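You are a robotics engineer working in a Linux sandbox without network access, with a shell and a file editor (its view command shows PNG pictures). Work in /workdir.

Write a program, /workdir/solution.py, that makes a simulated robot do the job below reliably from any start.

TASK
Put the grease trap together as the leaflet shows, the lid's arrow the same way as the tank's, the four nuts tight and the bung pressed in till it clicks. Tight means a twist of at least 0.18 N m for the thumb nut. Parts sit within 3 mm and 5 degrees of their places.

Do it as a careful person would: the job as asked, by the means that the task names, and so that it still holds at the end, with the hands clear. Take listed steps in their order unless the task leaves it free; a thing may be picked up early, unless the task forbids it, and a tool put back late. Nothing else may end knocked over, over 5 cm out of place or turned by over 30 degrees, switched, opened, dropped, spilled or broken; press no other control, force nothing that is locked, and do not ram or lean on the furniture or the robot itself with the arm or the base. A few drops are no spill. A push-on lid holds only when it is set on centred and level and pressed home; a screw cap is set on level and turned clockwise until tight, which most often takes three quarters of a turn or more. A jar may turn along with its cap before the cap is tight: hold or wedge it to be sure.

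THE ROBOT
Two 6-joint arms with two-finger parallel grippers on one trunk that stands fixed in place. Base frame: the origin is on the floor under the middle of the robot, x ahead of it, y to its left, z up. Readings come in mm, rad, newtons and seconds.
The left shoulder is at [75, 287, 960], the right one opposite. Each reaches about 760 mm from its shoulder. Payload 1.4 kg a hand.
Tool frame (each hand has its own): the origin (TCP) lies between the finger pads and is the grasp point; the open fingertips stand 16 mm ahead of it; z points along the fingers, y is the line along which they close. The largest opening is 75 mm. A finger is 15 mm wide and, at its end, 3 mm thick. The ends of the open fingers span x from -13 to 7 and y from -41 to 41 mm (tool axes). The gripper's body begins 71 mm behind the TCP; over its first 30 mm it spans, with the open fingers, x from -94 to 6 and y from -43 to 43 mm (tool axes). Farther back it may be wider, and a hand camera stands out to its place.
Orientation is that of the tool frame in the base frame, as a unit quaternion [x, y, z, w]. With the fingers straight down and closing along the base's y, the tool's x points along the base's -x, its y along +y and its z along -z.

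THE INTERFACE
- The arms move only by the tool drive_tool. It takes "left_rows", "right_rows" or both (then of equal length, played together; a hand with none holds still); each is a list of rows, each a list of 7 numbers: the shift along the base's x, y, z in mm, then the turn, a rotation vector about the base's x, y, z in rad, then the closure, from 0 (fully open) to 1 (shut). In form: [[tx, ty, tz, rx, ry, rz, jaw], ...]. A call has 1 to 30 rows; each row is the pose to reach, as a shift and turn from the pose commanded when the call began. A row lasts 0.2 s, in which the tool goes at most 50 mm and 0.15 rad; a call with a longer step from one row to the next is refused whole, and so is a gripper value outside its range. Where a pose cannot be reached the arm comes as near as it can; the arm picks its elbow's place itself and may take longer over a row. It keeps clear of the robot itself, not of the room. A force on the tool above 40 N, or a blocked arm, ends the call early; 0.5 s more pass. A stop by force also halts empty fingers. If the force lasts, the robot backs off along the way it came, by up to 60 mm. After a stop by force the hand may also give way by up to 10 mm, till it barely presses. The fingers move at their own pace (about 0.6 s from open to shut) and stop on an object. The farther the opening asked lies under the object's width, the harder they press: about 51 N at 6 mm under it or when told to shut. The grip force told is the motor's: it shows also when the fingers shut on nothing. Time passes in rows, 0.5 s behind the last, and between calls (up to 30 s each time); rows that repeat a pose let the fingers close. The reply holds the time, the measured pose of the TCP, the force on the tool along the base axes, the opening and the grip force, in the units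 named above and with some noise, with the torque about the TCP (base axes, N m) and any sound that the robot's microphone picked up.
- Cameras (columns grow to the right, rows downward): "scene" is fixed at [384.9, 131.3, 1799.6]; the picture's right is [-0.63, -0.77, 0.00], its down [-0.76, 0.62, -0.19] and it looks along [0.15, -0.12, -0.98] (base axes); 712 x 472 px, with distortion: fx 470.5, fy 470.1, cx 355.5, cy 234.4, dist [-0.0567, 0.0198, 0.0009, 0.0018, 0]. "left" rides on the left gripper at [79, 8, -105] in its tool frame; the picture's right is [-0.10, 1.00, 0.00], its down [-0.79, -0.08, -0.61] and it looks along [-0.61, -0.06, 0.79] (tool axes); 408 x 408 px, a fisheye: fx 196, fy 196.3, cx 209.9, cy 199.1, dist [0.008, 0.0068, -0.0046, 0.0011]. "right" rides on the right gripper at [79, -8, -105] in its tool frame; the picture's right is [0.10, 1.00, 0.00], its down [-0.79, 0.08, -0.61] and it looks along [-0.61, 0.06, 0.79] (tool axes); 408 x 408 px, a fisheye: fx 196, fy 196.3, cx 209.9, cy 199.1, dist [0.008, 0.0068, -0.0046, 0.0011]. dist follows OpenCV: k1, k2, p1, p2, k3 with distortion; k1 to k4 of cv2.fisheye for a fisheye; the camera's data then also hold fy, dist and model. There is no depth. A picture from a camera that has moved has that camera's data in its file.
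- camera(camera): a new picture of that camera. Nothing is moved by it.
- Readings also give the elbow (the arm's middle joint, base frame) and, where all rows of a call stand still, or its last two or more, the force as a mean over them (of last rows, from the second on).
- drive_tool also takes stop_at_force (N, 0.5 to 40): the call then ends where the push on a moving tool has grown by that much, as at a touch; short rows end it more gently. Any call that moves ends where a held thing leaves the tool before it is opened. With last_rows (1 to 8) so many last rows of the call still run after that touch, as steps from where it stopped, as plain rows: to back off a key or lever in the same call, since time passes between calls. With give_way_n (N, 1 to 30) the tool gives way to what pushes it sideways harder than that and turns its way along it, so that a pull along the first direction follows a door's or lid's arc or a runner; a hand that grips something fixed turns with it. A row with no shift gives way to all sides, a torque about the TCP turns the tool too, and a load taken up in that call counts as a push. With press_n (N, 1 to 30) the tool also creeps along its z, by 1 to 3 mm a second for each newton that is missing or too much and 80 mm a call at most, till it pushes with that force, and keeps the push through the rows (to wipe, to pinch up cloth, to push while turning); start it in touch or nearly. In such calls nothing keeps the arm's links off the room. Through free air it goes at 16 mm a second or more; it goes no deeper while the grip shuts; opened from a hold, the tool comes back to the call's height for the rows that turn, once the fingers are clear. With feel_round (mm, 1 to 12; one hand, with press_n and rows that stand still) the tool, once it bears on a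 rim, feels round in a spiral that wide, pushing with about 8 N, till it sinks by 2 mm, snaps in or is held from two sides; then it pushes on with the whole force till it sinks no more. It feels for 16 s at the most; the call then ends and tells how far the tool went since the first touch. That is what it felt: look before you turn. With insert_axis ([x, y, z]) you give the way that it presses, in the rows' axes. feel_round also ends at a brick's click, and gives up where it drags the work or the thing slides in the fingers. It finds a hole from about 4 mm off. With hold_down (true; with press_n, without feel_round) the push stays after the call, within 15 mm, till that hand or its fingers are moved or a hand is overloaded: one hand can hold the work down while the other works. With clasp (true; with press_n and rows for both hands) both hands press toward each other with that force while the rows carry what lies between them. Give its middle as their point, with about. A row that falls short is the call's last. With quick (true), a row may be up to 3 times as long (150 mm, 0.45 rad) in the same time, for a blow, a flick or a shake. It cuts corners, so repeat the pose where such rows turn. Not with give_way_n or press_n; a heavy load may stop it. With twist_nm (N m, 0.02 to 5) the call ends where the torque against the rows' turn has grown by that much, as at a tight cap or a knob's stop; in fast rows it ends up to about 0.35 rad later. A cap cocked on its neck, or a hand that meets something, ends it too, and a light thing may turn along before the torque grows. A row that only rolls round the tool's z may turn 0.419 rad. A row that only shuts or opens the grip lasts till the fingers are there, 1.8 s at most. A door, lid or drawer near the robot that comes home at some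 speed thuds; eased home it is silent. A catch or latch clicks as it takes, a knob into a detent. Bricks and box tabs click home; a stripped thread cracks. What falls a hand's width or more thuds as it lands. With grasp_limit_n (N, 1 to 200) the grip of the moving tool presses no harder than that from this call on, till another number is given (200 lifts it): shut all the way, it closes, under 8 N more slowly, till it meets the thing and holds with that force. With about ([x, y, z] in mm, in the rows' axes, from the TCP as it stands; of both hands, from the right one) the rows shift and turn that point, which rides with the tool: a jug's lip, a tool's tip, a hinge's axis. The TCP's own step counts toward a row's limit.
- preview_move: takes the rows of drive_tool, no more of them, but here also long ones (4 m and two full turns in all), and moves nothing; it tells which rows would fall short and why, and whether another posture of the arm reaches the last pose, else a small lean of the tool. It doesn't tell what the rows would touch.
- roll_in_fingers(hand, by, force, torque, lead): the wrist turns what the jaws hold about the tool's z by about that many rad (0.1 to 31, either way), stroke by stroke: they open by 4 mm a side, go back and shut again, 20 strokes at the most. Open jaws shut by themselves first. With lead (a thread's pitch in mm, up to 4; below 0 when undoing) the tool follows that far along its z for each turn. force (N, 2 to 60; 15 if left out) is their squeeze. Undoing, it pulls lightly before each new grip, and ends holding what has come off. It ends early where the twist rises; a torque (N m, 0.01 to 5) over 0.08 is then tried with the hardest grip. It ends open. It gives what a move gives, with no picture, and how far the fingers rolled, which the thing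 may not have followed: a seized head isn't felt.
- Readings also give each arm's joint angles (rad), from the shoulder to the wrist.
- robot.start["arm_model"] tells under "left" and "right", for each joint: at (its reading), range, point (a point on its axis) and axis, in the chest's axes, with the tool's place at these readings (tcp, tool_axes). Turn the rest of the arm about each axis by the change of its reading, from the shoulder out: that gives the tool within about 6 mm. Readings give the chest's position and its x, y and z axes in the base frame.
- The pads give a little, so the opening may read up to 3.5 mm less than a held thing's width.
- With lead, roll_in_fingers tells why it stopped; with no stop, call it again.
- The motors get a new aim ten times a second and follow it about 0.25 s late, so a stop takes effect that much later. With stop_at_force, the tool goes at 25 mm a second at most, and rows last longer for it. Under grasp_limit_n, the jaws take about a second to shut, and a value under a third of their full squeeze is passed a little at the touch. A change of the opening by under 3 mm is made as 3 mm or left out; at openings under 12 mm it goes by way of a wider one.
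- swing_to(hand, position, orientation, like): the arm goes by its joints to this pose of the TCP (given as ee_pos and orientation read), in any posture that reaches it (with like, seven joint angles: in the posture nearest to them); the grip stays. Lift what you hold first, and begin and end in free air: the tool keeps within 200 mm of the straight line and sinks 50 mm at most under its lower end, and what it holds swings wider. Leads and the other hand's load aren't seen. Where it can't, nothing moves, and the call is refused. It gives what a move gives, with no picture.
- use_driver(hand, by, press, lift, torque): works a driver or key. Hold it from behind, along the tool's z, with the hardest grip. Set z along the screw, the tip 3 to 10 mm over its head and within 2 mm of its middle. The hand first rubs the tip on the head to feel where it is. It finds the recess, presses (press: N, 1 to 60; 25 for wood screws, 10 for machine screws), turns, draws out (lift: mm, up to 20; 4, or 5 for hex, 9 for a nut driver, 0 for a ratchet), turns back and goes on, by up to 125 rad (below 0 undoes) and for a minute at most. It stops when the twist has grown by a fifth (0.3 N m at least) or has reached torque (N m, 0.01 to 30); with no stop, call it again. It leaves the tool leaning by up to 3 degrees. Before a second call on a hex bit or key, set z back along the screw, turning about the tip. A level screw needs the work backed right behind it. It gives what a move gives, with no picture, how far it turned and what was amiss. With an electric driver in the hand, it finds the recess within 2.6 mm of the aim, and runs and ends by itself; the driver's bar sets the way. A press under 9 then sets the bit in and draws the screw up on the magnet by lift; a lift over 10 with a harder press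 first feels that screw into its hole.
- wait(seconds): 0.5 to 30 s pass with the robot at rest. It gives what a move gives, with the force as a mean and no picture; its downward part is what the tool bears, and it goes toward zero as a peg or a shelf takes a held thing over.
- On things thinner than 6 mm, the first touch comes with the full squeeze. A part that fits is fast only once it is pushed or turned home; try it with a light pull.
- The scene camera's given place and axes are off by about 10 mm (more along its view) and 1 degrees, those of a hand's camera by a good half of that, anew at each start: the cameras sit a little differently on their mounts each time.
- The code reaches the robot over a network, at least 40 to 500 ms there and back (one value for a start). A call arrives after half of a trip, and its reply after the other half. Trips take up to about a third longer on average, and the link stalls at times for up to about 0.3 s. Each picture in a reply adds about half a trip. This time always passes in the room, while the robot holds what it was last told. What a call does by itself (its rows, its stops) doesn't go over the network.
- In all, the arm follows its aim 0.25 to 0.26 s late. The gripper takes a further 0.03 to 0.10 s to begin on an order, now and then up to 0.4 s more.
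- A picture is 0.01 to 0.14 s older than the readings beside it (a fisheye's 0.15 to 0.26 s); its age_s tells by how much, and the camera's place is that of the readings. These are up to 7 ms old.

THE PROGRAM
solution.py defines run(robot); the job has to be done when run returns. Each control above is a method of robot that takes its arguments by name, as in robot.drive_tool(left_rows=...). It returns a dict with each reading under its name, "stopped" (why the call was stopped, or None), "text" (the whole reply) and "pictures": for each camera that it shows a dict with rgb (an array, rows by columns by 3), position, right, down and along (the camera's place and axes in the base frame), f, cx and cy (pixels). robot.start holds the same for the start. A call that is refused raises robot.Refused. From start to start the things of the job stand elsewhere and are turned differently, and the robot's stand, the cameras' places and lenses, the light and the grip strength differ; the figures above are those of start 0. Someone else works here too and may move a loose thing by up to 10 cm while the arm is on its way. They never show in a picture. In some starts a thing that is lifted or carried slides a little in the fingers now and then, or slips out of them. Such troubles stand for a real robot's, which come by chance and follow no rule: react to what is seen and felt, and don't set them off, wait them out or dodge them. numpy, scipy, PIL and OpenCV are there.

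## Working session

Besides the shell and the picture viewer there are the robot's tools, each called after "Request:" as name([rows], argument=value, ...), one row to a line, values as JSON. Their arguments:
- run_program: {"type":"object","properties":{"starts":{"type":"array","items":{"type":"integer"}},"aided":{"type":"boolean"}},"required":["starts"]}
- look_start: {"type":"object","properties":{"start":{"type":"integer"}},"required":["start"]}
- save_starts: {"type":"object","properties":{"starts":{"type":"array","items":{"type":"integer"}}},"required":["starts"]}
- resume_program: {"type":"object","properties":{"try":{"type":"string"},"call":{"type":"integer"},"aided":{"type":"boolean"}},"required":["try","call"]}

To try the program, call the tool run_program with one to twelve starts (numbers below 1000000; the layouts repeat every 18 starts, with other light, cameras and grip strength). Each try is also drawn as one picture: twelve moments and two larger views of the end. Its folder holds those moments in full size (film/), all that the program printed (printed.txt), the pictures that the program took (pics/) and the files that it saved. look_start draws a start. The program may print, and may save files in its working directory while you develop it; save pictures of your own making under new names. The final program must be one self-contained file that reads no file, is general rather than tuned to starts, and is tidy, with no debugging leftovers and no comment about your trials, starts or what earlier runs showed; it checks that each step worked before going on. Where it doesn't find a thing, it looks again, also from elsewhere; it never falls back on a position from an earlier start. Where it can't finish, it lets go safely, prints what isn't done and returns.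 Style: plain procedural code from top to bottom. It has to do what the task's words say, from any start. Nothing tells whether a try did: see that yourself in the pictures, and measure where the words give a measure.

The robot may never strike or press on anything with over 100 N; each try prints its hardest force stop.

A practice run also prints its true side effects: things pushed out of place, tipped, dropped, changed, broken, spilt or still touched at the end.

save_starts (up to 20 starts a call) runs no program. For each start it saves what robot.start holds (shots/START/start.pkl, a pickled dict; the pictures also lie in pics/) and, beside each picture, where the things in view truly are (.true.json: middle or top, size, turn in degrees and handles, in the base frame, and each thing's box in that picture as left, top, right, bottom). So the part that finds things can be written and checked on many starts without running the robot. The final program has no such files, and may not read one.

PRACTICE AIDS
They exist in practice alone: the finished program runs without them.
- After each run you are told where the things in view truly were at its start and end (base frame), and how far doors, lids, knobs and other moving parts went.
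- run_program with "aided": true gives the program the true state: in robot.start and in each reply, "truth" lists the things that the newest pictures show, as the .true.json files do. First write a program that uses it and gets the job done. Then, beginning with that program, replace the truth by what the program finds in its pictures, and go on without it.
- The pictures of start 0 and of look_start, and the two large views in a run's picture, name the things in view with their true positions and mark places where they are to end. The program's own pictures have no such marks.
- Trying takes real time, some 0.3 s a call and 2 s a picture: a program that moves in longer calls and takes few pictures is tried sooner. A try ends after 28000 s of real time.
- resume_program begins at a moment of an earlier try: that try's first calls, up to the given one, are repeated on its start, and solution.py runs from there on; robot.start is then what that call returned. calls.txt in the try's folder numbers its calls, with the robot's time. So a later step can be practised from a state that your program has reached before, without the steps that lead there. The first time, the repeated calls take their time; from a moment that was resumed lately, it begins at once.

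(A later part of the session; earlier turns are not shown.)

```bash
cd /workdir; cat src/f_motion.py src/g_survey.py
```

```text
# ---------------------------------------------------------------- room for the hand

def solid_table(name):
    solids = SHAPES[name]["solids"]
    corners = SHAPES[name]["edges"][:, :3]
    return (np.vstack(solids), np.cumsum([0] + [len(s) for s in solids[:-1]]),
            corners.min(0) - (40, 40, 60), corners.max(0) + 60)


SOLID_TABLES = {name: solid_table(name) for name in SHAPES}
TABLE_BELOW_BOARD = 12


def obstacles(*skip):
    """The things that stand about, each with the pose that takes the base frame into its own."""
    return {name: inverse(where(name)) for name in S.parent if name not in skip and S.parent[name] not in HANDS}


def distance(points, scene):
    """How near the points come to the things of a scene or to the table; 40 stands for far."""
    nearest = min(40, points[:, 2].min() - S.table)
    for name, to_own in scene.items():
        planes, first, low, high = SOLID_TABLES[name]
        own = apply(to_own, points)
        own = own[((own > low) & (own < high)).all(1)]
        if len(own):
            depth = np.maximum.reduceat(own @ planes[:, :3].T + planes[:, 3], first, axis=1)
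            nearest = min(nearest, depth.min())
    return nearest


def fingers_at(opening):
    one = FINGER_POINTS + (0, opening / 2, 0)
    return np.vstack([one, one * (1, -1, 1)])


def hand_points(hand):
    """Points on the hand and on what it holds, in the tool's frame."""
    name = held_by(hand)
    load = [apply(local_pose(name), SHAPES[name]["edges"][::3, :3])] if name else []
    return np.vstack([fingers_at(S.opening[hand]), BODY_POINTS, *load])


def reach_margin(hand, tool):
    """Positive if the arm reaches the pose with room to spare; roughly in mm."""
    q, stretch = true_joints(hand, tool)
    q = q - S.x[SLOTS[hand, "offset"]]
    wrist = apply(tool, (-44, 0, -166.3)) - shoulder(hand)
    return min(505 - stretch, stretch - 130, 200 * (np.minimum(q - JOINT_LOW, JOINT_HIGH - q).min() - .07),
               np.hypot(wrist[0], wrist[1]) - 130)


def leaned_into_reach(hand, tool):
    """The pose itself, or else the pose leaned about the TCP as little as the arm needs."""
    across = np.cross(unit((tool[:3, 3] - shoulder(hand)) * (1, 1, 0)), UP)
    for degrees in sorted(np.arange(-60, 61, 1.5), key=abs):
        leaned = pose(tool[:3, 3], nudge(np.r_[0, 0, 0, across * degrees * DEG])[:3, :3] @ tool[:3, :3])
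        if reach_margin(hand, leaned) >= -4:
            return leaned
    raise Trouble(f"the {hand} arm does not reach {tool[:3, 3].round()}")


def raised(tool, height):
    return pose(height * UP) @ tool


# ---------------------------------------------------------------- moving

def wanted_joints(hand, tool):
    """The readings that the joints will have when the tool truly is at the pose."""
    q = true_joints(hand, tool)[0]
    return q - joint_error(hand, q - S.x[SLOTS[hand, "offset"]], S.x, 0)


def closure(opening):
    return float(np.clip(1 - opening / FULL_OPENING, 0, 1))


def drive(hand, commands, jaws=None, **options):
    """Sends one row for each commanded set of joint angles, and more where the steps are too long."""
    jaws = [S.jaw[hand]] * len(commands) if jaws is None else jaws
    steps, last, pace = [], arm_joints(hand, S.aim[hand])[0], 3 if options.get("quick") else 1
    for q, jaw in zip(commands, jaws):
        q = np.clip(q, JOINT_LOW + (.01, .01, .3, .01, .01, .01), JOINT_HIGH - .01)
        gap = between(arm_chain(hand, last)[0], arm_chain(hand, q)[0])
        size = max(np.linalg.norm(gap[:3]) / 44, np.linalg.norm(gap[3:]) / .135, abs(q - last).max() / .25)
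        count = int(size / pace) + 1
        steps += [(arm_chain(hand, last + (q - last) * k / count)[0], jaw) for k in range(1, count + 1)]
        last = q
    while steps:
        start, rows = S.aim[hand], []
        while steps and len(rows) < 30 and np.linalg.norm(between(start, steps[0][0])[3:]) < 2.8:
            aim, jaw = steps.pop(0)
            shift, turn = aim[:3, 3] - start[:3, 3], turn_vector(aim[:3, :3] @ start[:3, :3].T)
            rows.append([float(v) for v in (*shift, *turn, jaw)])
        try:
            reply = S.robot.drive_tool(**{hand + "_rows": rows}, **options)
        except S.robot.Refused as refusal:
            raise Trouble(f"a move was refused: {refusal}")
        S.aim[hand], S.jaw[hand] = aim, jaw
        take_reply(reply)
        if reply["stopped"]:
            S.aim[hand] = arm_chain(hand, S.q[hand])[0]
            raise Trouble(f"the {hand} arm was stopped: {reply['stopped']}")


def lead(hand, q, force=None, at=None):
    """How far the command must lie beyond the joints q to bear the load and push with a force (N)."""
    torque = -load_torque(hand, q)
    if force is not None:
        torque = torque + arm_jacobian(hand, q, at)[:3].T @ force / 1000
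    return torque / STIFFNESS


def line(start, end, step):
    """Poses from start (left out) to end, with steps of at most `step` mm at the fingers or the wrist."""
    shift, turn = end[:3, 3] - start[:3, 3], turn_vector(end[:3, :3] @ start[:3, :3].T)
    count = int(max(np.linalg.norm(shift), 300 * np.linalg.norm(turn)) / step) + 1
    return [pose(start[:3, 3] + shift * f, nudge(np.r_[0, 0, 0, turn * f])[:3, :3] @ start[:3, :3])
            for f in np.arange(1, count + 1) / count]


def commands_along(hand, poses, start=None):
    """Joint commands that lead each joint by its friction in the way that it is going."""
    q = S.q[hand] if start is None else start
    drag = np.clip(trailing(hand) / FRICTION, -1, 1) * (start is None)
    commands = []
    for tool in poses:
        q, before = wanted_joints(hand, tool), q
        drag = np.clip(drag + (q - before) / .003, -1, 1)
        commands.append(q + lead(hand, q) + (.9 * FRICTION - S.x[SLOTS[hand, "backlash"]]) * drag)
    return commands


def move(hand, tool, step=20, opening=None):
    """Goes straight to a pose, easing in at the end."""
    if opening is not None:
        S.jaw[hand] = closure(opening)
    poses = line(where(hand), tool, step)
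    if len(poses) > 1:
        poses[-1:] = line(poses[-2], tool, step * .55)
    drive(hand, commands_along(hand, poses))


def miss(hand, tool, point=(0, 0, 0)):
    """How far a point of the tool is from where the pose would have it: level, in height, in angle."""
    now = where(hand)
    gap = apply(tool, point) - apply(now, point)
    return np.hypot(gap[0], gap[1]), abs(gap[2]), np.linalg.norm(between(now, tool)[3:])


def correction(J, gap):
    """The error to be expected, and the joints' turns, if a gap is closed with the joints whose columns J holds."""
    thrift = np.diag(1 / np.array([.02, .012, .012, .03, .03, .03]) ** 2)
    need = np.linalg.solve(J.T @ J + thrift, J.T @ gap)
    return np.sum((J @ need - gap) ** 2) + np.sum((J * JERK) ** 2) + need @ thrift @ need, need


def settle(hand, tool, level=1., height=2., angle=.02, point=(0, 0, 0), tries=4):
    """Corrects the joints, against their friction, till a point of the tool is near enough to its aim."""
    for _ in range(tries):
        if (np.array(miss(hand, tool, point)) <= (level, height, angle)).all():
            return True
        q, now = S.q[hand], where(hand)
        trust = 1 / np.array([level, level, height, angle, angle, angle])
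        gap = np.r_[apply(tool, point) - apply(now, point), turn_vector(tool[:3, :3] @ now[:3, :3].T)] * trust
        J = arm_jacobian(hand, q, apply(now, point)) * trust[:, None]
        need = min((correction(J * used, gap) for used in JOINT_SETS), key=lambda option: option[0])[1]
        way = np.sign(need)
        lag, slack = trailing(hand), S.x[SLOTS[hand, "backlash"]] * (np.tanh(S.lag[hand] / .003) - way)
        drag = np.where(abs(need) > .001, way * np.clip(way * lag, .8 * FRICTION, 2.5 * FRICTION) + slack, .8 * lag)
        drive(hand, [q + need + lead(hand, q) + drag])
    return bool((np.array(miss(hand, tool, point)) <= (level, height, angle)).all())


def arc(hand, start, end, step):
    """Poses from start to end that swing round the arm's base."""
    centre = shoulder(hand) * (1, 1, 0)
    a, b = (heading(M[:3, 3] - centre) for M in (start, end))
    flat = [pose(R=rot_z(-angle)) @ pose(-centre) @ M for angle, M in ((a, start), (b, end))]
    rolls = [SIDE[hand] * arm_joints(hand, M)[0][5] for M in (start, end)]
    flat = [M @ pose(R=rot_z(roll)) for M, roll in zip(flat, rolls)]
    span = max(np.linalg.norm(end[:3, 3] - start[:3, 3]), 300 * np.linalg.norm(between(start, end)[3:]),
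               300 * abs(rolls[1] - rolls[0]))
    count, turn = int(span / step) + 1, between(*flat)[3:]
    return [pose(centre, rot_z(a + f * (b - a)))
            @ pose(flat[0][:3, 3] * (1 - f) + flat[1][:3, 3] * f, flat[0][:3, :3])
            @ nudge(np.r_[0, 0, 0, turn * f]) @ pose(R=rot_z(-rolls[0] * (1 - f) - rolls[1] * f))
            for f in np.arange(1, count + 1) / count]


def travel(hand, tool, opening=None, step=30):
    """Goes to a pose by the lowest way, up, across and down, that leaves room around hand and load."""
    start, scene, points = where(hand), obstacles(), hand_points(hand)
    if opening is not None:
        points = np.vstack([points, fingers_at(opening)])
    for rise in range(0, 261, 20):
        top = min(start[2, 3], tool[2, 3]) + rise
        a, b = (raised(M, max(top - M[2, 3], 0)) for M in (start, tool))
        across = [leaned_into_reach(hand, M) for M in arc(hand, a, b, step)]
        room = [distance(apply(M, points), scene) for M in across]
        ends = [distance(apply(M, points), scene) - 3 for M in (start, tool)]
        gone = [np.array([np.linalg.norm(between(end, M) * (1, 1, 1, 150, 150, 150)) for M in across])
                for end in (a, b)]
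        if (room >= np.minimum(28, np.minimum(ends[0] + .4 * gone[0], ends[1] + .4 * gone[1]))).all():
            break
    else:
        raise Trouble(f"no free way for the {hand} hand")
    up = line(start, a, step * .7) if a[2, 3] > start[2, 3] + 1 else []
    down = line(b, tool, step * .7) if b[2, 3] > tool[2, 3] + 1 else []
    poses = [leaned_into_reach(hand, M) for M in up] + across + [leaned_into_reach(hand, M) for M in down]
    if len(poses) > 1:
        poses[-1:] = line(poses[-2], poses[-1], step * .4)
    jaws = [S.jaw[hand] if opening is None or k < len(up) else closure(opening) for k in range(len(poses))]
    drive(hand, commands_along(hand, poses), jaws)


def set_jaws(hand, opening, force=None):
    """Opens or shuts the fingers where the hand stands."""
    options = {} if force is None else {"grasp_limit_n": force}
    drive(hand, [arm_joints(hand, S.aim[hand])[0]] * 2, [closure(opening)] * 2, **options)


# ---------------------------------------------------------------- finding the kit

def begin(robot):
    S.robot, S.x, S.cov = robot, np.zeros(6 * len(SLOTS)), np.zeros((6 * len(SLOTS),) * 2)
    S.q, S.lag, S.opening, S.aim, S.read, S.mount, S.parent = {}, {}, {}, {}, {}, {}, {}
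    S.finger_looks, S.working, S.oriented = {hand: 0 for hand in HANDS}, None, []
    S.source, S.first_axes, S.blocked, S.jaws = {}, {}, [], dict(JAWS)
    take_reply(robot.start)
    S.jaw = {hand: closure(S.opening[hand]) for hand in HANDS}
    pictures = {camera: {**picture, "camera": camera} for camera, picture in robot.start["pictures"].items()}
    S.base = {"scene": camera_pose(pictures["scene"])}
    reset_slot("scene", (8, 8, 15, .015, .015, .015))
    for hand in HANDS:
        for what, sigma in ARM_SIGMA.items():
            reset_slot((hand, what), sigma)
        S.x[SLOTS[hand, "backlash"]] = np.array([-2.3, -.9, -.4, -.4, -.5, -.5]) / 1000
        S.x[SLOTS[hand, "give"]] = -.05
        S.base[hand] = S.mount[hand] = inverse(S.aim[hand]) @ camera_pose(pictures[hand])
        see_fingers(pictures[hand])
    return pictures["scene"]


def colour_maps(picture):
    """How red, orange, yellow and blue each pixel is, from 0 to 1, whatever the light."""
    r, g, b = np.moveaxis(np.log(cv2.GaussianBlur(picture["rgb"], (0, 0), .7).astype(np.float32) + 12), 2, 0)
    warm, cool = r - g - np.median(r - g), g - b - np.median(g - b)
    maps = {RED: (warm - 1.3 * abs(cool) - .15) / .25, ORANGE: np.minimum(warm - .15, cool - .25) / .15,
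            YELLOW: (cool - 1.5 * abs(warm - .1) - .3) / .25, BLUE: np.minimum(-warm - .1, -cool - .15) / .15}
    return {colour: np.clip(m, 0, 1) for colour, m in maps.items()}


def board_guesses(picture, height):
    """Poses of the board that put the coloured parts on the picture's coloured patches, best first."""
    maps, to_camera, cell = colour_maps(picture), inverse(camera_at("scene")), 5
    x, y = np.meshgrid(np.arange(-100, 1200, cell), np.arange(-1000, 1000, cell), indexing="ij")
    spots = [(RED, nut, (0, 0, 16)) for nut in NUTS] + [
        (ORANGE, "bung", (0, 0, 16)), (YELLOW, "lid", (-40, -45, 6)), (YELLOW, "lid", (40, -45, 6)),
        (YELLOW, "weir", (0, 0, 60)), (BLUE, "baffle", (0, -35, 75)), (BLUE, "baffle", (0, 35, 75))]
    layers = []
    for colour, name, point in spots:
        spot = apply(BOARD_PLACE[name], point)
        uv = project(picture, apply(to_camera, np.stack([x, y, np.full(x.shape, height + spot[2])], -1)))
        layer = cv2.remap(cv2.dilate(maps[colour], np.ones((3, 3))), uv.astype(np.float32), None, cv2.INTER_LINEAR)
        layers.append((spot, cv2.GaussianBlur(layer, (0, 0), 1.2)))
    guesses = []
    for yaw in np.arange(0, 360, 2) * DEG:
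        total = 0
        for spot, layer in layers:
            shift = rot_z(yaw) @ spot / cell
            total = total + cv2.warpAffine(layer, np.array([[1, 0, -shift[1]], [0, 1, -shift[0]]]), layer.shape[::-1])
        k = np.argmax(total)
        guesses.append((total.flat[k], pose((x.flat[k], y.flat[k], height), rot_z(yaw))))
    best = []
    for score, M in sorted(guesses, key=lambda guess: -guess[0]):
        if all(np.linalg.norm(between(M, other) * (1, 1, 1, 0, 0, 300)) > 60 for other in best):
            best.append(M)
    return best[:3]


def find_board(picture):
    """Finds the board with its parts in a picture of the scene camera."""
    kit, sigma, fits = kit_shape(BOARD_PLACE), (12, 12, 20, .1 * DEG, .1 * DEG, 2.5 * DEG), []
    for guess in board_guesses(picture, 750):
        put("board", None, guess, sigma)
        fit = try_fit(picture, "board", kit)[0]
        fits += [(fit["score"], guess)] if fit else []
    if not fits:
        return False
    put("board", None, max(fits, key=lambda fit: fit[0])[1], sigma)
    if not see(picture, "board", kit, least=.5):
        return False
    for name, place in BOARD_PLACE.items():
        put(name, "board", where("board") @ place)
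    S.table = where("board")[2, 3] - TABLE_BELOW_BOARD
    return True



# ---------------------------------------------------------------- finding a thing that is not where it was

ROUND = ["pipe", "bung", *NUTS]


def ground(point):
    """The height of the board, or else of the table, under a point."""
    x, y, _ = apply(inverse(where("board")), point)
    on_board = abs(x) < 360 and abs(y) < 140
    return apply(where("board"), (x, y, 0 if on_board else -TABLE_BELOW_BOARD))[2]


def on_ground(point, turn):
    """The pose of a thing that stands upright on the board or the table under a point."""
    board = where("board")[:3, :3]
    return pose((*point[:2], ground(point)), board @ rot_z(turn - heading(board[:, 0])))


def edge_layer(picture, x, y, z):
    """The picture's colour gradients as they would lie on a level plane."""
    X = apply(inverse(camera_at(picture["camera"])), np.stack([x, y, np.full(x.shape, z)], -1))
    uv = project(picture, X)
    flat = cv2.remap(picture["rgb"], uv.astype(np.float32), None, cv2.INTER_LINEAR).astype(np.float32)
    inside = in_picture(picture, X, uv)[..., None]
    return [cv2.Sobel(flat, -1, *order) / 8 * inside for order in ((0, 1), (1, 0))]


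def edge_response(layer, angle, colour):
    """Where the layer has an edge that faces the given way, from 0 to 1."""
    c, s = np.cos(angle), np.sin(angle)
    across, along = c * layer[0] + s * layer[1], c * layer[1] - s * layer[0]
    e = np.maximum(-across @ colour, 0) if any(colour) else np.linalg.norm(across, axis=2)
    e = np.maximum(e - np.linalg.norm(along, axis=2), 0).astype(np.float32)
    return cv2.dilate(e * e / (e * e + 5 ** 2), np.ones((3, 3)))


def scan(picture, name, radius):
    """Upright poses round the last known place that put the thing's upper edges on edges of the picture."""
    edges = SHAPES[name]["edges"]
    edges = edges[edges[:, 8] > .9]
    edges = edges[::len(edges) // 90 + 1]
    centre, size, cell = where(name)[:3, 3], np.hypot(edges[:, 0], edges[:, 1]).max(), 2
    inner, border = int(radius / cell), int(size / cell) + 2
    x, y = centre[:2, None, None] + cell * np.mgrid[-inner - border:inner + border, -inner - border:inner + border]
    turns = heading(where(name)[:3, 0]) + (np.zeros(1) if name in ROUND else np.arange(-90 * DEG, 90 * DEG, 5 / size))
    guesses = []
    for height in {round(ground(centre + (*corner, 0))) for corner in circle(radius, sides=8)} | {round(ground(centre))}:
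        layers, responses = {z: edge_layer(picture, x, y, height + z) for z in set(edges[:, 2].round())}, {}
        best, best_turn = np.zeros((2, 2 * inner, 2 * inner))
        for turn in turns:
            total = 0
            for e in placed(pose(R=rot_z(turn)), shape([edges]))["edges"]:
                key = round(e[2]), round(heading(e[9:12]) / (15 * DEG)) % 24, tuple(e[16:19])
                if key not in responses:
                    responses[key] = edge_response(layers[key[0]], key[1] * 15 * DEG, key[2])
                i, j = border + np.rint(e[:2] / cell).astype(int)
                total = total + responses[key][i:i + 2 * inner, j:j + 2 * inner]
            best_turn[total > best], best = turn, np.maximum(best, total)
        best = cv2.GaussianBlur(best, (0, 0), .7)
        for i, j in np.argwhere((best == cv2.dilate(best, np.ones((7, 7)))) & (best > .3 * len(edges))):
            spot = (x[i + border, j + border], y[i + border, j + border], height)
            guesses.append((best[i, j], pose(spot, rot_z(best_turn[i, j]))))
    scene, points = obstacles(name, *riders(name)), edges[:, :3] * (1, 1, .7)
    guesses = [M for _, M in sorted(guesses, key=lambda guess: -guess[0])[:40] if abs(ground(M[:3, 3]) - M[2, 3]) < 4]
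    return [M for M in guesses if distance(apply(M, points), scene) > 3][:6]


def riders(name):
    return [other for other, parent in S.parent.items() if parent == name]


def search(picture, name, radius, rival=None):
    """Searches a picture for a thing round its last known place, and notes it where it fits better than the rival."""
    least, lowest = (max(GOOD_MATCH, rival["match"] + .1), rival["score"]) if rival else (GOOD_MATCH, 0)
    known, sigma, trials = (S.parent[name], S.base[name], S.x.copy(), S.cov.copy()), (3, 3, .7, .005, .005, .04), []
    for guess in [] if name in SLOT_X else scan(picture, name, radius):
        put(name, "board", guess, sigma)
        fit = try_fit(picture, name)[0]
        log("  guess", name, guess[:3, 3], heading(guess[:3, 0]) / DEG, *((fit["count"], float(fit["match"]), float(fit["score"])) if fit else ()))  #dev
        if fit and fit["match"] > least and fit["score"] > lowest and fit["count"] > 11:
            trials.append((fit["score"], guess))
        S.parent[name], S.base[name], S.x, S.cov = known[0], known[1], known[2].copy(), known[3].copy()
    if trials:
        put(name, "board", max(trials, key=lambda trial: trial[0])[1], sigma)
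        see(picture, name)
    return bool(trials)


def find(picture, name):
    """Like see, but a thing that fits poorly where it was is searched for round there."""
    fit = try_fit(picture, name)[0]
    if fit and fit["match"] < GOOD_MATCH and S.parent[name] == "board" and search(picture, name, 130, fit):
        return True
    return see(picture, name)


def seek(hand, name):
    """Looks for a thing from above, from several places, and last with the scene camera."""
    centre = where(name)[:3, 3] * (1, 1, 0) + (S.table + 270) * UP
    bearing = heading(centre - shoulder(hand))
    for shift, turn in [((-40, 0), 0), ((-60, 90), -.5), ((-60, -90), .5), ((-160, 0), 0), (None, 0)]:
        if shift is None:
            park(hand)
            picture = snapshot("scene")
        else:
            spot = centre + rot_z(bearing) @ (*shift, 0)
            outward = (spot - shoulder(hand)) * (1, 1, 0)
            spot += unit(outward) * (np.clip(np.linalg.norm(outward), 250, 560) - np.linalg.norm(outward))
            travel(hand, leaned_into_reach(hand, pose(spot, tool_axes(bearing + turn, 30 * DEG))))
            picture = snapshot(hand)
        see_kit(picture)
        if name != "tank":
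            find(picture, "tank")
        if see(picture, name, least=GOOD_MATCH - .1 * (name in SLOT_X)) or search(picture, name, 160 if shift else 300):
            return
    raise Trouble(f"the {name} is not to be seen")
```

```bash
cd /workdir; cat src/d_things.py src/e_filter.py
```

```text
# ---------------------------------------------------------------- the things of the job
# Each frame has its origin in the middle of the thing's underside; the arrows of tank and lid are +x.

FLANGE_TOP, STUD_TOP, RIB_TOP, TANK_FLOOR, SPIGOT_TOP, LID_THICKNESS = 114, 132, 109, 18, 38, 6
STUDS = [(-108, 74), (108, 74), (108, -74), (-108, -74)]
SLOT_X = {"screen": -35, "baffle": 10, "weir": 55}
PLATE_HEIGHT = {"screen": 90, "baffle": 92, "weir": 72}
RACK_X = {"screen": 290, "baffle": 190, "weir": 240}
STRAINER_X, SPIGOT_X, BUNG_HOLE_X, THREAD_PITCH = -73, 84, 80, 1
NUTS = ["nut 1", "nut 2", "nut 3", "nut 4"]
FACING_FRONT = rot_x(90 * DEG)
LID_LABEL = mark(rectangle(-60.2, 60.2, -60.2, -29.9), LID_THICKNESS, YELLOW)

SHAPES = {
    "board": joined(mark(rectangle(-359.5, 359.5, -139.3, 139.3, 8), 0),
                    shape(solids=[block(rectangle(-360, 360, -140, 140), -12, 0)]),
                    shape(solids=[block(rectangle(x - 8, x + 8, 4, 128), 0, 17) for x in RACK_X.values()])),
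    "tank": joined(
        mark(rectangle(-122, 122, -86, 86, 8), FLANGE_TOP),
        rim(rectangle(-107, 107, -62, 62), TANK_FLOOR, FLANGE_TOP, 15),
        walls(107, 62, 122, 86, FLANGE_TOP - 3, FLANGE_TOP),
        walls(107, 62, 109.5, 64.5, 14, FLANGE_TOP - 2),
        shape([outline_edges(rectangle(-109.2, 109.2, -64, 64), 13, FLANGE_TOP - 3, top=False)],
              [block(rectangle(-108, 108, -63, 63), 14, TANK_FLOOR)]),
        placed(pose((0, -65.2, 0), FACING_FRONT), mark(rectangle(-60, 60, 58.9, 88.6), 0, YELLOW)),
        placed(pose((0, 0, 84), rot_y(-90 * DEG)), prism(circle(19.8), 109.5, 132)),
        placed(pose((0, 0, 40), rot_y(90 * DEG)), prism(circle(19.3), 109.5, 132.3, DARK)),
        shape(solids=[block(rectangle(x - 5, x + 5, y - 5, y + 5), TANK_FLOOR, RIB_TOP)
                      for x in SLOT_X.values() for y in (-57, 57)]),
        prism(circle(10.3, SPIGOT_X), TANK_FLOOR, SPIGOT_TOP, bottom=False),
        *[prism(circle(2.8, x, y, 16), FLANGE_TOP, STUD_TOP) for x, y in STUDS]),
    "screen": plate(PLATE_HEIGHT["screen"]),
    "baffle": plate(PLATE_HEIGHT["baffle"], BLUE),
    "weir": plate(PLATE_HEIGHT["weir"], YELLOW),
    "strainer": joined(shape([outline_edges(rectangle(-57.6, 57.6, -28.6, 28.6), 0, 78, rim=2.5)]),
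                       rim(rectangle(-55.2, 55.2, -26, 26), 0, 78, 2.5),
                       shape(solids=[block(rectangle(-57.6, 57.6, -28.6, 28.6), 0, 78)]),
                       prism(rectangle(-5.8, 5.8, -25.5, 25.5), 78, 91.5, bottom=False)),
    "pipe": joined(prism(circle(13.9), 0, 80), rim(circle(10.9), 0, 80, 3)),
    "lid": joined(prism(rectangle(-121.8, 121.8, -85.8, 85.8, 8), 0, LID_THICKNESS),
                  prism(rectangle(-38.5, 38.5, -7.3, 7.3), LID_THICKNESS, 31.6),
                  LID_LABEL,
                  rim(circle(11.3, BUNG_HOLE_X), 0, LID_THICKNESS),
                  *[rim(circle(3.5, x, y, 12), 0, LID_THICKNESS) for x, y in STUDS]),
    "bung": joined(prism(circle(14.7), 8, 10.6, ORANGE), prism(circle(8.8), 10.6, 24),
                   shape(solids=[block(circle(11, sides=12), 0, 8)])),
    **{nut: joined(prism(circle(13.35), 6, 18, RED), mark(circle(2.9, sides=12), 18, DARK),
                   shape(solids=[block(circle(7, sides=12), 0, 6)])) for nut in NUTS},
}

# Where the parts board keeps each part.  This only tells where to look first.
BOARD_PLACE = {"tank": pose((0, 42, 0)), "strainer": pose((215, -75, 0)), "pipe": pose((325, -75, 0)),
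               "lid": pose((-262, 0, 0), rot_z(90 * DEG)), "bung": pose((115, -105, 0)),
               **{name: pose((x, 66, 0)) for name, x in RACK_X.items()},
               **{nut: pose((-125 + 60 * k, -105, 0)) for k, nut in enumerate(NUTS)}}
# The places in the tank's frame, as the leaflet shows them.
GOAL = {"strainer": pose((STRAINER_X, 0, TANK_FLOOR), rot_z(90 * DEG)), "pipe": pose((SPIGOT_X, 0, TANK_FLOOR)),
        "lid": pose((0, 0, FLANGE_TOP)), "bung": pose((BUNG_HOLE_X, 0, FLANGE_TOP + LID_THICKNESS - 8)),
        **{name: pose((x, 0, TANK_FLOOR)) for name, x in SLOT_X.items()}}
WEIGHT = {"screen": 1.1, "baffle": .8, "weir": .8, "strainer": 1., "pipe": .3, "lid": 3., "bung": .1,
          **{nut: .1 for nut in NUTS}}  # newtons


def kit_shape(places):
    return joined(SHAPES["board"], *[placed(M, SHAPES[name]) for name, M in places.items()])


# ---------------------------------------------------------------- the arms

HANDS = ("left", "right")
SIDE = {"left": 1, "right": -1}
JOINT_LOW = np.array([-2.583, -1.535, .035, -1.535, .035, -2.059])
JOINT_HIGH = np.array([3.019, 2.059, 3.054, 1.535, 3.106, 2.059])
STIFFNESS = np.array([80, 80, 80, 10, 10, 10.])  # N m per rad
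FRICTION = np.array([5, 15, 14, 9, 8, 8.]) / 1000  # how far a joint trails its command
JERK = np.array([1.2, 2.5, 3.5, 4, 2.5, 2]) / 1000  # by how much a joint misses a small step
JOINT_SETS = np.array(list(np.ndindex(*[2] * 6)))[1:]
UPPER_ARM, FOREARM, ELBOW_KINK = 264, np.hypot(245, 60), np.arctan2(60, 245)
FLIP = np.diag([-1., 1, -1])
FULL_OPENING = 75
# A finger, from tip to root: z, outer face, and z, x, y of its slanted far edge; y counts from the pad.
FINGER = np.array([(14.8, 3., 14.8, -2.3, -.4), (6.8, 4.2, 6.8, -11.7, -.1), (-1.2, 5.5, -1.2, -19.7, .3),
                   (-13.2, 7.8, -11.2, -27.8, .7), (-25.2, 12.7, -21.2, -35.9, 1.1),
                   (-37.2, 17.5, -31.2, -44.2, 1.5), (-49.2, 22.2, -41.2, -52.9, 2.)])
FINGER_FRONT = 7.4


def shoulder(hand):
    return np.array([60, 300 * SIDE[hand], 960.])


def arm_chain(hand, q):
    """The tool's pose, and a point on and the direction of each joint's axis."""
    s = SIDE[hand]
    R0 = rot_z(-s * q[0])
    R1 = R0 @ rot_y(q[1])
    R2 = R1 @ rot_y(q[2] - np.pi / 2)
    R3 = R2 @ rot_y(q[3] - np.pi / 2)
    R4 = R3 @ rot_x(s * (q[4] - np.pi / 2))
    R5 = R4 @ rot_z(s * q[5])
    points = np.cumsum([shoulder(hand), R0 @ (20, 0, 0), R1 @ (0, 0, UPPER_ARM), R2 @ (245, 0, 60),
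                        R3 @ (0, 0, -74), np.zeros(3)], axis=0)
    axes = np.array([-s * UP, R0[:, 1], R0[:, 1], R0[:, 1], s * R3[:, 0], s * R4[:, 2]])
    return pose(points[5] + R5 @ (-44, 0, -166.3), R5 @ FLIP), points, axes


def arm_jacobian(hand, q, point=None):
    """Shift of a point (the TCP if none) and turn of the tool for each joint's turn, in base axes."""
    tool, points, axes = arm_chain(hand, q)
    return np.hstack([np.cross(axes, (tool[:3, 3] if point is None else point) - points), axes]).T


def arm_joints(hand, tool, least_bend=0.):
    """The joint angles for a tool pose, and how far the arm must stretch (516 at the most)."""
    s = SIDE[hand]
    wrist = apply(tool, (-44, 0, -166.3)) - shoulder(hand)
    bearing = heading(wrist)
    M = rot_z(-bearing) @ tool[:3, :3] @ FLIP
    pitch = np.arctan2(M[0, 2], M[2, 2])
    x, z = np.hypot(wrist[0], wrist[1]) - 20 + 74 * np.sin(pitch), wrist[2] + 74 * np.cos(pitch)
    stretch = np.hypot(x, z)
    cosine = (stretch ** 2 - UPPER_ARM ** 2 - FOREARM ** 2) / (2 * UPPER_ARM * FOREARM)
    bend = np.arccos(np.clip(cosine, -1, np.cos(least_bend)))
    lift = np.arctan2(x, z) - np.arctan2(FOREARM * np.sin(bend), UPPER_ARM + FOREARM * np.cos(bend))
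    return np.array([-s * bearing, lift, bend + ELBOW_KINK, pitch + np.pi - lift - bend - ELBOW_KINK,
                     np.pi / 2 - s * np.arcsin(np.clip(M[1, 2], -1, 1)), s * np.arctan2(M[1, 0], M[1, 1])]), stretch


def own_weight_torque(hand, q):
    tool, points, axes = arm_chain(hand, q)
    middles = np.vstack([points[0], (points[1:4] + points[2:5]) / 2, points[5], apply(tool, (-44, 0, -90))])
    weights = np.array([0, 14.4, 9.8, 4.6, 3.9, 7.8]) / 1000
    levers = np.triu(np.ones((6, 6))) * weights @ middles - points * np.cumsum(weights[::-1])[::-1, None]
    return (np.cross(levers, -UP) * axes).sum(1)


def tool_axes(bearing, tilt):
    """Fingers tilted from straight down toward the bearing, closing level, with the camera behind."""
    return rot_z(bearing) @ rot_y(-tilt) @ FLIP


def finger_outline(opening):
    """The fingers' edges as the hand's camera sees them."""
    edges, front = [], np.array([1., 0, 0])
    for s in (1, -1):
        out = np.array([0, s, 0.])
        outer = np.c_[np.full(7, FINGER_FRONT), s * (opening / 2 + FINGER[:, 1]), FINGER[:, 0]]
        far = np.c_[FINGER[:, 3], s * (opening / 2 + FINGER[:, 4]), FINGER[:, 2]]
        tip = np.array([FINGER_FRONT, far[0, 1], far[0, 2]])
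        edges += [edge(a, b, front, out, 9, 9, PRINTED, ANY) for a, b in zip([tip, *outer], outer)]
        edges += [edge(a, b, -out, -front, 9, 9, PRINTED, ANY) for a, b in zip([tip, *far[:-2]], far)]
    return shape(edges)


def gripper_solids(opening):
    """What hides things from the hand's own camera, a little grown."""
    solids = [block(rectangle(-100, 11, -50, 50), -200, -62), block(rectangle(-100, 11, -62, 62), -75, -56)]
    sections = [(17, 4.5, -4), (-13, 9.5, -32), (-56, 27, -72)]
    for s in (1, -1):
        for pair in zip(sections, sections[1:]):
            solids.append(hull([(x, s * (opening / 2 + y), z) for z, thick, far in pair
                                for x in (far, 9) for y in (-1, thick)]))
    return solids


def arm_solids(hand, q):
    """What an arm hides from the scene camera, well grown."""
    tool, points, _ = arm_chain(hand, q)
    spine = [*points[1:5], apply(tool, (-20, 0, -40)), apply(tool, (70, 0, -120))]
    cube = 55 * (2 * np.array(list(np.ndindex(2, 2, 2))) - 1)
    return [hull(np.vstack([a + cube, b + cube])) for a, b in zip(spine, spine[1:])]


def spread_points(corners, step):
    """Points about `step` apart on all lines between the given corners."""
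    corners = np.array(corners, float)
    return np.vstack([np.linspace(a, b, int(np.linalg.norm(b - a) / step) + 2)
                      for k, a in enumerate(corners) for b in corners[:k]])


def finger_points():
    points = []
    for z in np.r_[16:-47:-3.5, -53:-72:-9]:
        far = np.interp(-z, np.r_[-FINGER[:4, 2], 46], np.r_[FINGER[:4, 3], -92])
        thick = np.interp(-z, -FINGER[:, 0], FINGER[:, 1])
        points += [(x, y, z) for x in np.linspace(far, FINGER_FRONT, 5 + int(-far / 30)) for y in (0, thick)]
    return np.array(points)


def body_points():
    """Points on the gripper's body, its motors, the camera and the camera's rod."""
    ring = circle(1, sides=10)
    camera = [(90 + 16 * np.cos(a), y, -127 + 16 * np.sin(a)) for a in np.arange(4) * 90 * DEG for y in (-20, -7, 7, 20)]
    return np.vstack([spread_points([(x, y, z) for x in (-94, 6) for y in (-43, 43)], 9) for z in (-71, -101)]
                     + [np.c_[ring * r + (-44, 0), np.full(10, z)] for r, z in ((31, -125), (40, -150), (45, -185))]
                     + [camera, np.linspace((-15, 0, -126), (75, 0, -126), 12)])


FINGER_POINTS, BODY_POINTS = finger_points(), body_points()


# ---------------------------------------------------------------- what is known, and how well

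class S:
    """The state of the run."""


ARM_SIGMA = {"base": np.array([13, 13, 10, .015, .015, .015]), "offset": np.full(6, .05), "gain": np.full(6, .008),
             "sag": np.array([.01, 3, 4, 8, 8, .01]) / 1000, "backlash": np.full(6, .001), "give": np.full(6, .03),
             "play": np.array([1.3, 1.2, 1.3, 2, 2.5, 2.5]) / 1000, "tool": np.array([1, 1, 2, .008, .008, .001]),
             "mount": np.array([4, 4, 6.5, .008, .008, .008])}
MIDDLE_JOINTS = np.array([0, .6, 1.3, .7, 1.57, 0])
SLOTS = {key: slice(6 * k, 6 * k + 6) for k, key in enumerate(
    [(hand, what) for hand in HANDS for what in ARM_SIGMA] + ["scene", *SHAPES])}
GOOD_MATCH = .7
ON_SUPPORT = (2, 2, .3, .2 * DEG, .2 * DEG, 1 * DEG)


class Trouble(Exception):
    """A step did not work; the text says what went wrong."""


def reset_slot(key, sigma):
    k = SLOTS[key]
    S.x[k], S.cov[k, :], S.cov[:, k] = 0, 0, 0
    S.cov[k, k] = np.diag(np.square(sigma))


def take_reply(reply):
    """Notes the readings; the play of a joint that has moved is less well known."""
    S.reply = reply
    for hand in HANDS:
        read = pose(reply[hand + "_ee_pos"], Rotation.from_quat(reply[hand + "_orientation"]).as_matrix())
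        q = np.array(reply[hand + "_joint angles"])[[0, 1, 3, 4, 5, 6]]
        tool = arm_chain(hand, q)[0]
        trust = np.array([8, 8, 8, 1200, 1200, 1200.])
        gap = np.r_[read[:3, 3] - tool[:3, 3], turn_vector(read[:3, :3] @ tool[:3, :3].T)] * trust
        J = arm_jacobian(hand, q) * trust[:, None]
        q = q + np.linalg.solve(J.T @ J + 1000. ** 2 * np.eye(6), J.T @ gap)
        k, keep = SLOTS[hand, "play"], np.exp(-np.maximum(abs(q - S.q.get(hand, q)) - .001, 0) / .1)
        S.x[k] *= keep
        S.cov[k, :] *= keep[:, None]
        S.cov[:, k] *= keep
        S.cov[k, k] += np.diag((1 - keep ** 2) * ARM_SIGMA["play"] ** 2)
        S.q[hand], S.opening[hand] = q, reply[hand + "_opening"]
        S.read[hand] = read
        S.aim.setdefault(hand, read)
        S.lag[hand] = trailing(hand)


def held_by(hand):
    return next((name for name, parent in S.parent.items() if parent == hand), None)


def load_torque(hand, q):
    """Joint torques (N m) from the weight of what the hand carries."""
    name = held_by(hand)
    if name is None:
        return np.zeros(6)
    middle = apply(arm_chain(hand, q)[0], local_pose(name)[:3, 3])
    return -WEIGHT[name] / 1000 * arm_jacobian(hand, q, middle)[2]


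def trailing(hand):
    """How far each joint trails its command, beyond what the load explains."""
    return arm_joints(hand, S.aim[hand])[0] - S.q[hand] + load_torque(hand, S.q[hand]) / STIFFNESS


def joint_error(hand, q, x, lag):
    """How far the true joint angles lie from the readings q, while the joints trail their commands by the lag."""
    offset, gain, sag, backlash, give, play = (x[SLOTS[hand, k]] for k in list(ARM_SIGMA)[1:7])
    torque = own_weight_torque(hand, q) + load_torque(hand, q)
    return offset + gain * (q - MIDDLE_JOINTS) + sag * torque + backlash * np.tanh(lag / .003) + give * lag + play


def base_error(hand, x):
    return pose(shoulder(hand)) @ nudge(x[SLOTS[hand, "base"]]) @ pose(-shoulder(hand))


def true_joints(hand, tool):
    """The true joint angles and the arm's stretch for a true pose of the tool."""
    tool = inverse(base_error(hand, S.x)) @ tool @ inverse(nudge(S.x[SLOTS[hand, "tool"]]))
    return arm_joints(hand, tool, .26)


def local_pose(name, x=None):
    return S.base[name] @ nudge((S.x if x is None else x)[SLOTS[name]])


def where(name, x=None):
    """The true pose, in the base frame, of a thing or of a hand's tool."""
    x = S.x if x is None else x
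    if name in HANDS:
        q = S.q[name] + joint_error(name, S.q[name], x, S.lag[name])
        return base_error(name, x) @ arm_chain(name, q)[0] @ nudge(x[SLOTS[name, "tool"]])
    parent = S.parent[name]
    return local_pose(name, x) if parent is None else where(parent, x) @ local_pose(name, x)


def camera_at(camera, x=None):
    x = S.x if x is None else x
    if camera == "scene":
        return S.base["scene"] @ nudge(x[SLOTS["scene"]])
    return where(camera, x) @ S.base[camera] @ nudge(x[SLOTS[camera, "mount"]])


def put(name, parent, world_pose, sigma=ON_SUPPORT):
    """Notes that a thing now stands on, or is held by, the parent."""
    base = world_pose if parent is None else inverse(where(parent)) @ world_pose
    S.parent[name], S.base[name] = parent, base
    reset_slot(name, sigma)


def loosen(name, sigma, frame=np.eye(4)):
    """Allows that a thing has shifted since it was last seen; sigma is meant in the given frame of the thing."""
    R = frame[:3, :3]
    A = np.block([[R, np.cross(frame[:3, 3], R.T).T], [np.zeros((3, 3)), R]]) * sigma
    S.cov[SLOTS[name], SLOTS[name]] += A @ A.T


def linearise(camera, name, x):
    """The pose of a thing in a camera's frame, and how it changes with the state."""
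    keys, link = ["scene"] if camera == "scene" else [(camera, what) for what in ARM_SIGMA], name
    while link is not None:
        keys += [(link, what) for what in ARM_SIGMA] if link in HANDS else [link]
        link = S.parent.get(link)
    seen = inverse(camera_at(camera, x)) @ where(name, x)
    H = np.zeros((6, len(x)))
    for i in {i for key in keys for i in range(SLOTS[key].start, SLOTS[key].stop)}:
        shifted = x.copy()
        shifted[i] += 1e-5
        H[:, i] = between(seen, inverse(camera_at(camera, shifted)) @ where(name, shifted)) / 1e-5
    return seen, H


def absorb(camera, name, fit, seen, H, doubt=1):
    """Kalman update by one fit, which is never trusted beyond a small floor."""
    floor = np.diag(np.square([.25, .25, .25, .002, .002, .002])) * doubt ** 2
    soften = np.linalg.inv(np.eye(6) + fit["information"] @ floor)
    information, pull = soften @ fit["information"], soften @ fit["pull"]
    x = S.x
    for again in (True, False):
        gain = S.cov @ H.T @ np.linalg.inv(np.eye(6) + information @ H @ S.cov @ H.T)
        away = between(seen, fit["pose"])
        x = S.x + gain @ (information @ (away + H @ (x - S.x)) + pull)
        if not again or np.linalg.norm(away[3:]) < .02:
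            break
        seen, H = linearise(camera, name, x)
    S.x, S.cov = x, S.cov - gain @ information @ H @ S.cov
    S.cov = (S.cov + S.cov.T) / 2


# ---------------------------------------------------------------- looking

def snapshot(camera):
    """A picture; if a hand's camera has crept on since the last readings, another one after a pause."""
    for _ in range(3):
        picture = {**S.robot.camera(camera=camera)["pictures"][camera], "camera": camera}
        if camera == "scene":
            break
        mount = inverse(S.read[camera]) @ camera_pose(picture)
        crept = np.linalg.norm(between(S.mount[camera], mount) * (1, 1, 1, 200, 200, 200))
        S.mount[camera] = S.mount[camera] @ nudge(between(S.mount[camera], mount) * (.3 if crept < 2.5 else .05))
        if crept < 1.6:
            break
        log("crept", float(crept))  #dev
        take_reply(S.robot.wait(seconds=.5))
    return picture


def blockers(camera, skip):
    """The solids, in the camera's frame, of the hand and of all things but the skipped ones."""
    eye = camera_at(camera)
    solids = [planes @ inverse(where(name)) @ eye for name in S.parent if name not in skip
              for planes in SHAPES[name]["solids"]]
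    if camera == "scene":
        solids += [planes @ eye for hand in HANDS for planes in arm_solids(hand, S.q[hand])]
    elif camera not in skip:
        solids += [planes @ inverse(where(camera)) @ eye for planes in gripper_solids(S.opening[camera])]
    return solids


def try_fit(picture, name, part=None, skip=()):
    """Fits a thing where it is expected, without yet believing the result."""
    camera = picture["camera"]
    seen, H = linearise(camera, name, S.x)
    cov = H @ S.cov @ H.T + np.diag(np.square([.3, .3, .3, .002, .002, .002]))
    fit = fit_shape(picture, part or SHAPES[name], seen, cov, blockers(camera, (name, *skip)))
    return fit, seen, H


def see(picture, name, part=None, skip=(), least=.55, doubt=1):
    """Updates the state from a thing in a picture.  True if it is there, None if it could not show."""
    fit, seen, H = try_fit(picture, name, part, skip)
    if fit is None:
        return None
    if fit["match"] < least:
        return False
    absorb(picture["camera"], name, fit, seen, H, doubt)
    return True


def see_again(picture, name, **how):
    """Like see, but if a thing fits poorly, allows for more play in the arm and tries again."""
    found = see(picture, name, least=GOOD_MATCH, **how)
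    if found is False:
        if picture["camera"] in HANDS:
            k = SLOTS[picture["camera"], "play"]
            S.cov[k, k] += np.diag(np.square(3 * ARM_SIGMA["play"]))
        found = see(picture, name, least=.6, **how)
    return found


def see_kit(picture):
    """Gets a camera's bearings, roughly from the board and all on it as one shape, then from the board's edges."""
    to_board = inverse(where("board"))
    places = {name: to_board @ where(name) for name in BOARD_PLACE if S.parent[name] not in HANDS}
    see_again(picture, "board", part=kit_shape(places), skip=["board", *places], doubt=3)
    see(picture, "board", least=GOOD_MATCH)


def see_fingers(picture):
    hand = picture["camera"]
    return see(picture, hand, finger_outline(S.opening[hand]), skip=SHAPES)


def look(hand, *names):
    """Takes a picture with a hand's camera and fits the named things; tells which were found."""
    picture = snapshot(hand)
    found = {name: see_kit(picture) if name == "board" else see_again(picture, name) if name == "tank"
             else see(picture, name) for name in names}
    if held_by(hand) is None and S.opening[hand] > 35 and S.finger_looks[hand] < 6:
        S.finger_looks[hand] += bool(see_fingers(picture))
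    S.picture = picture
    return found
```

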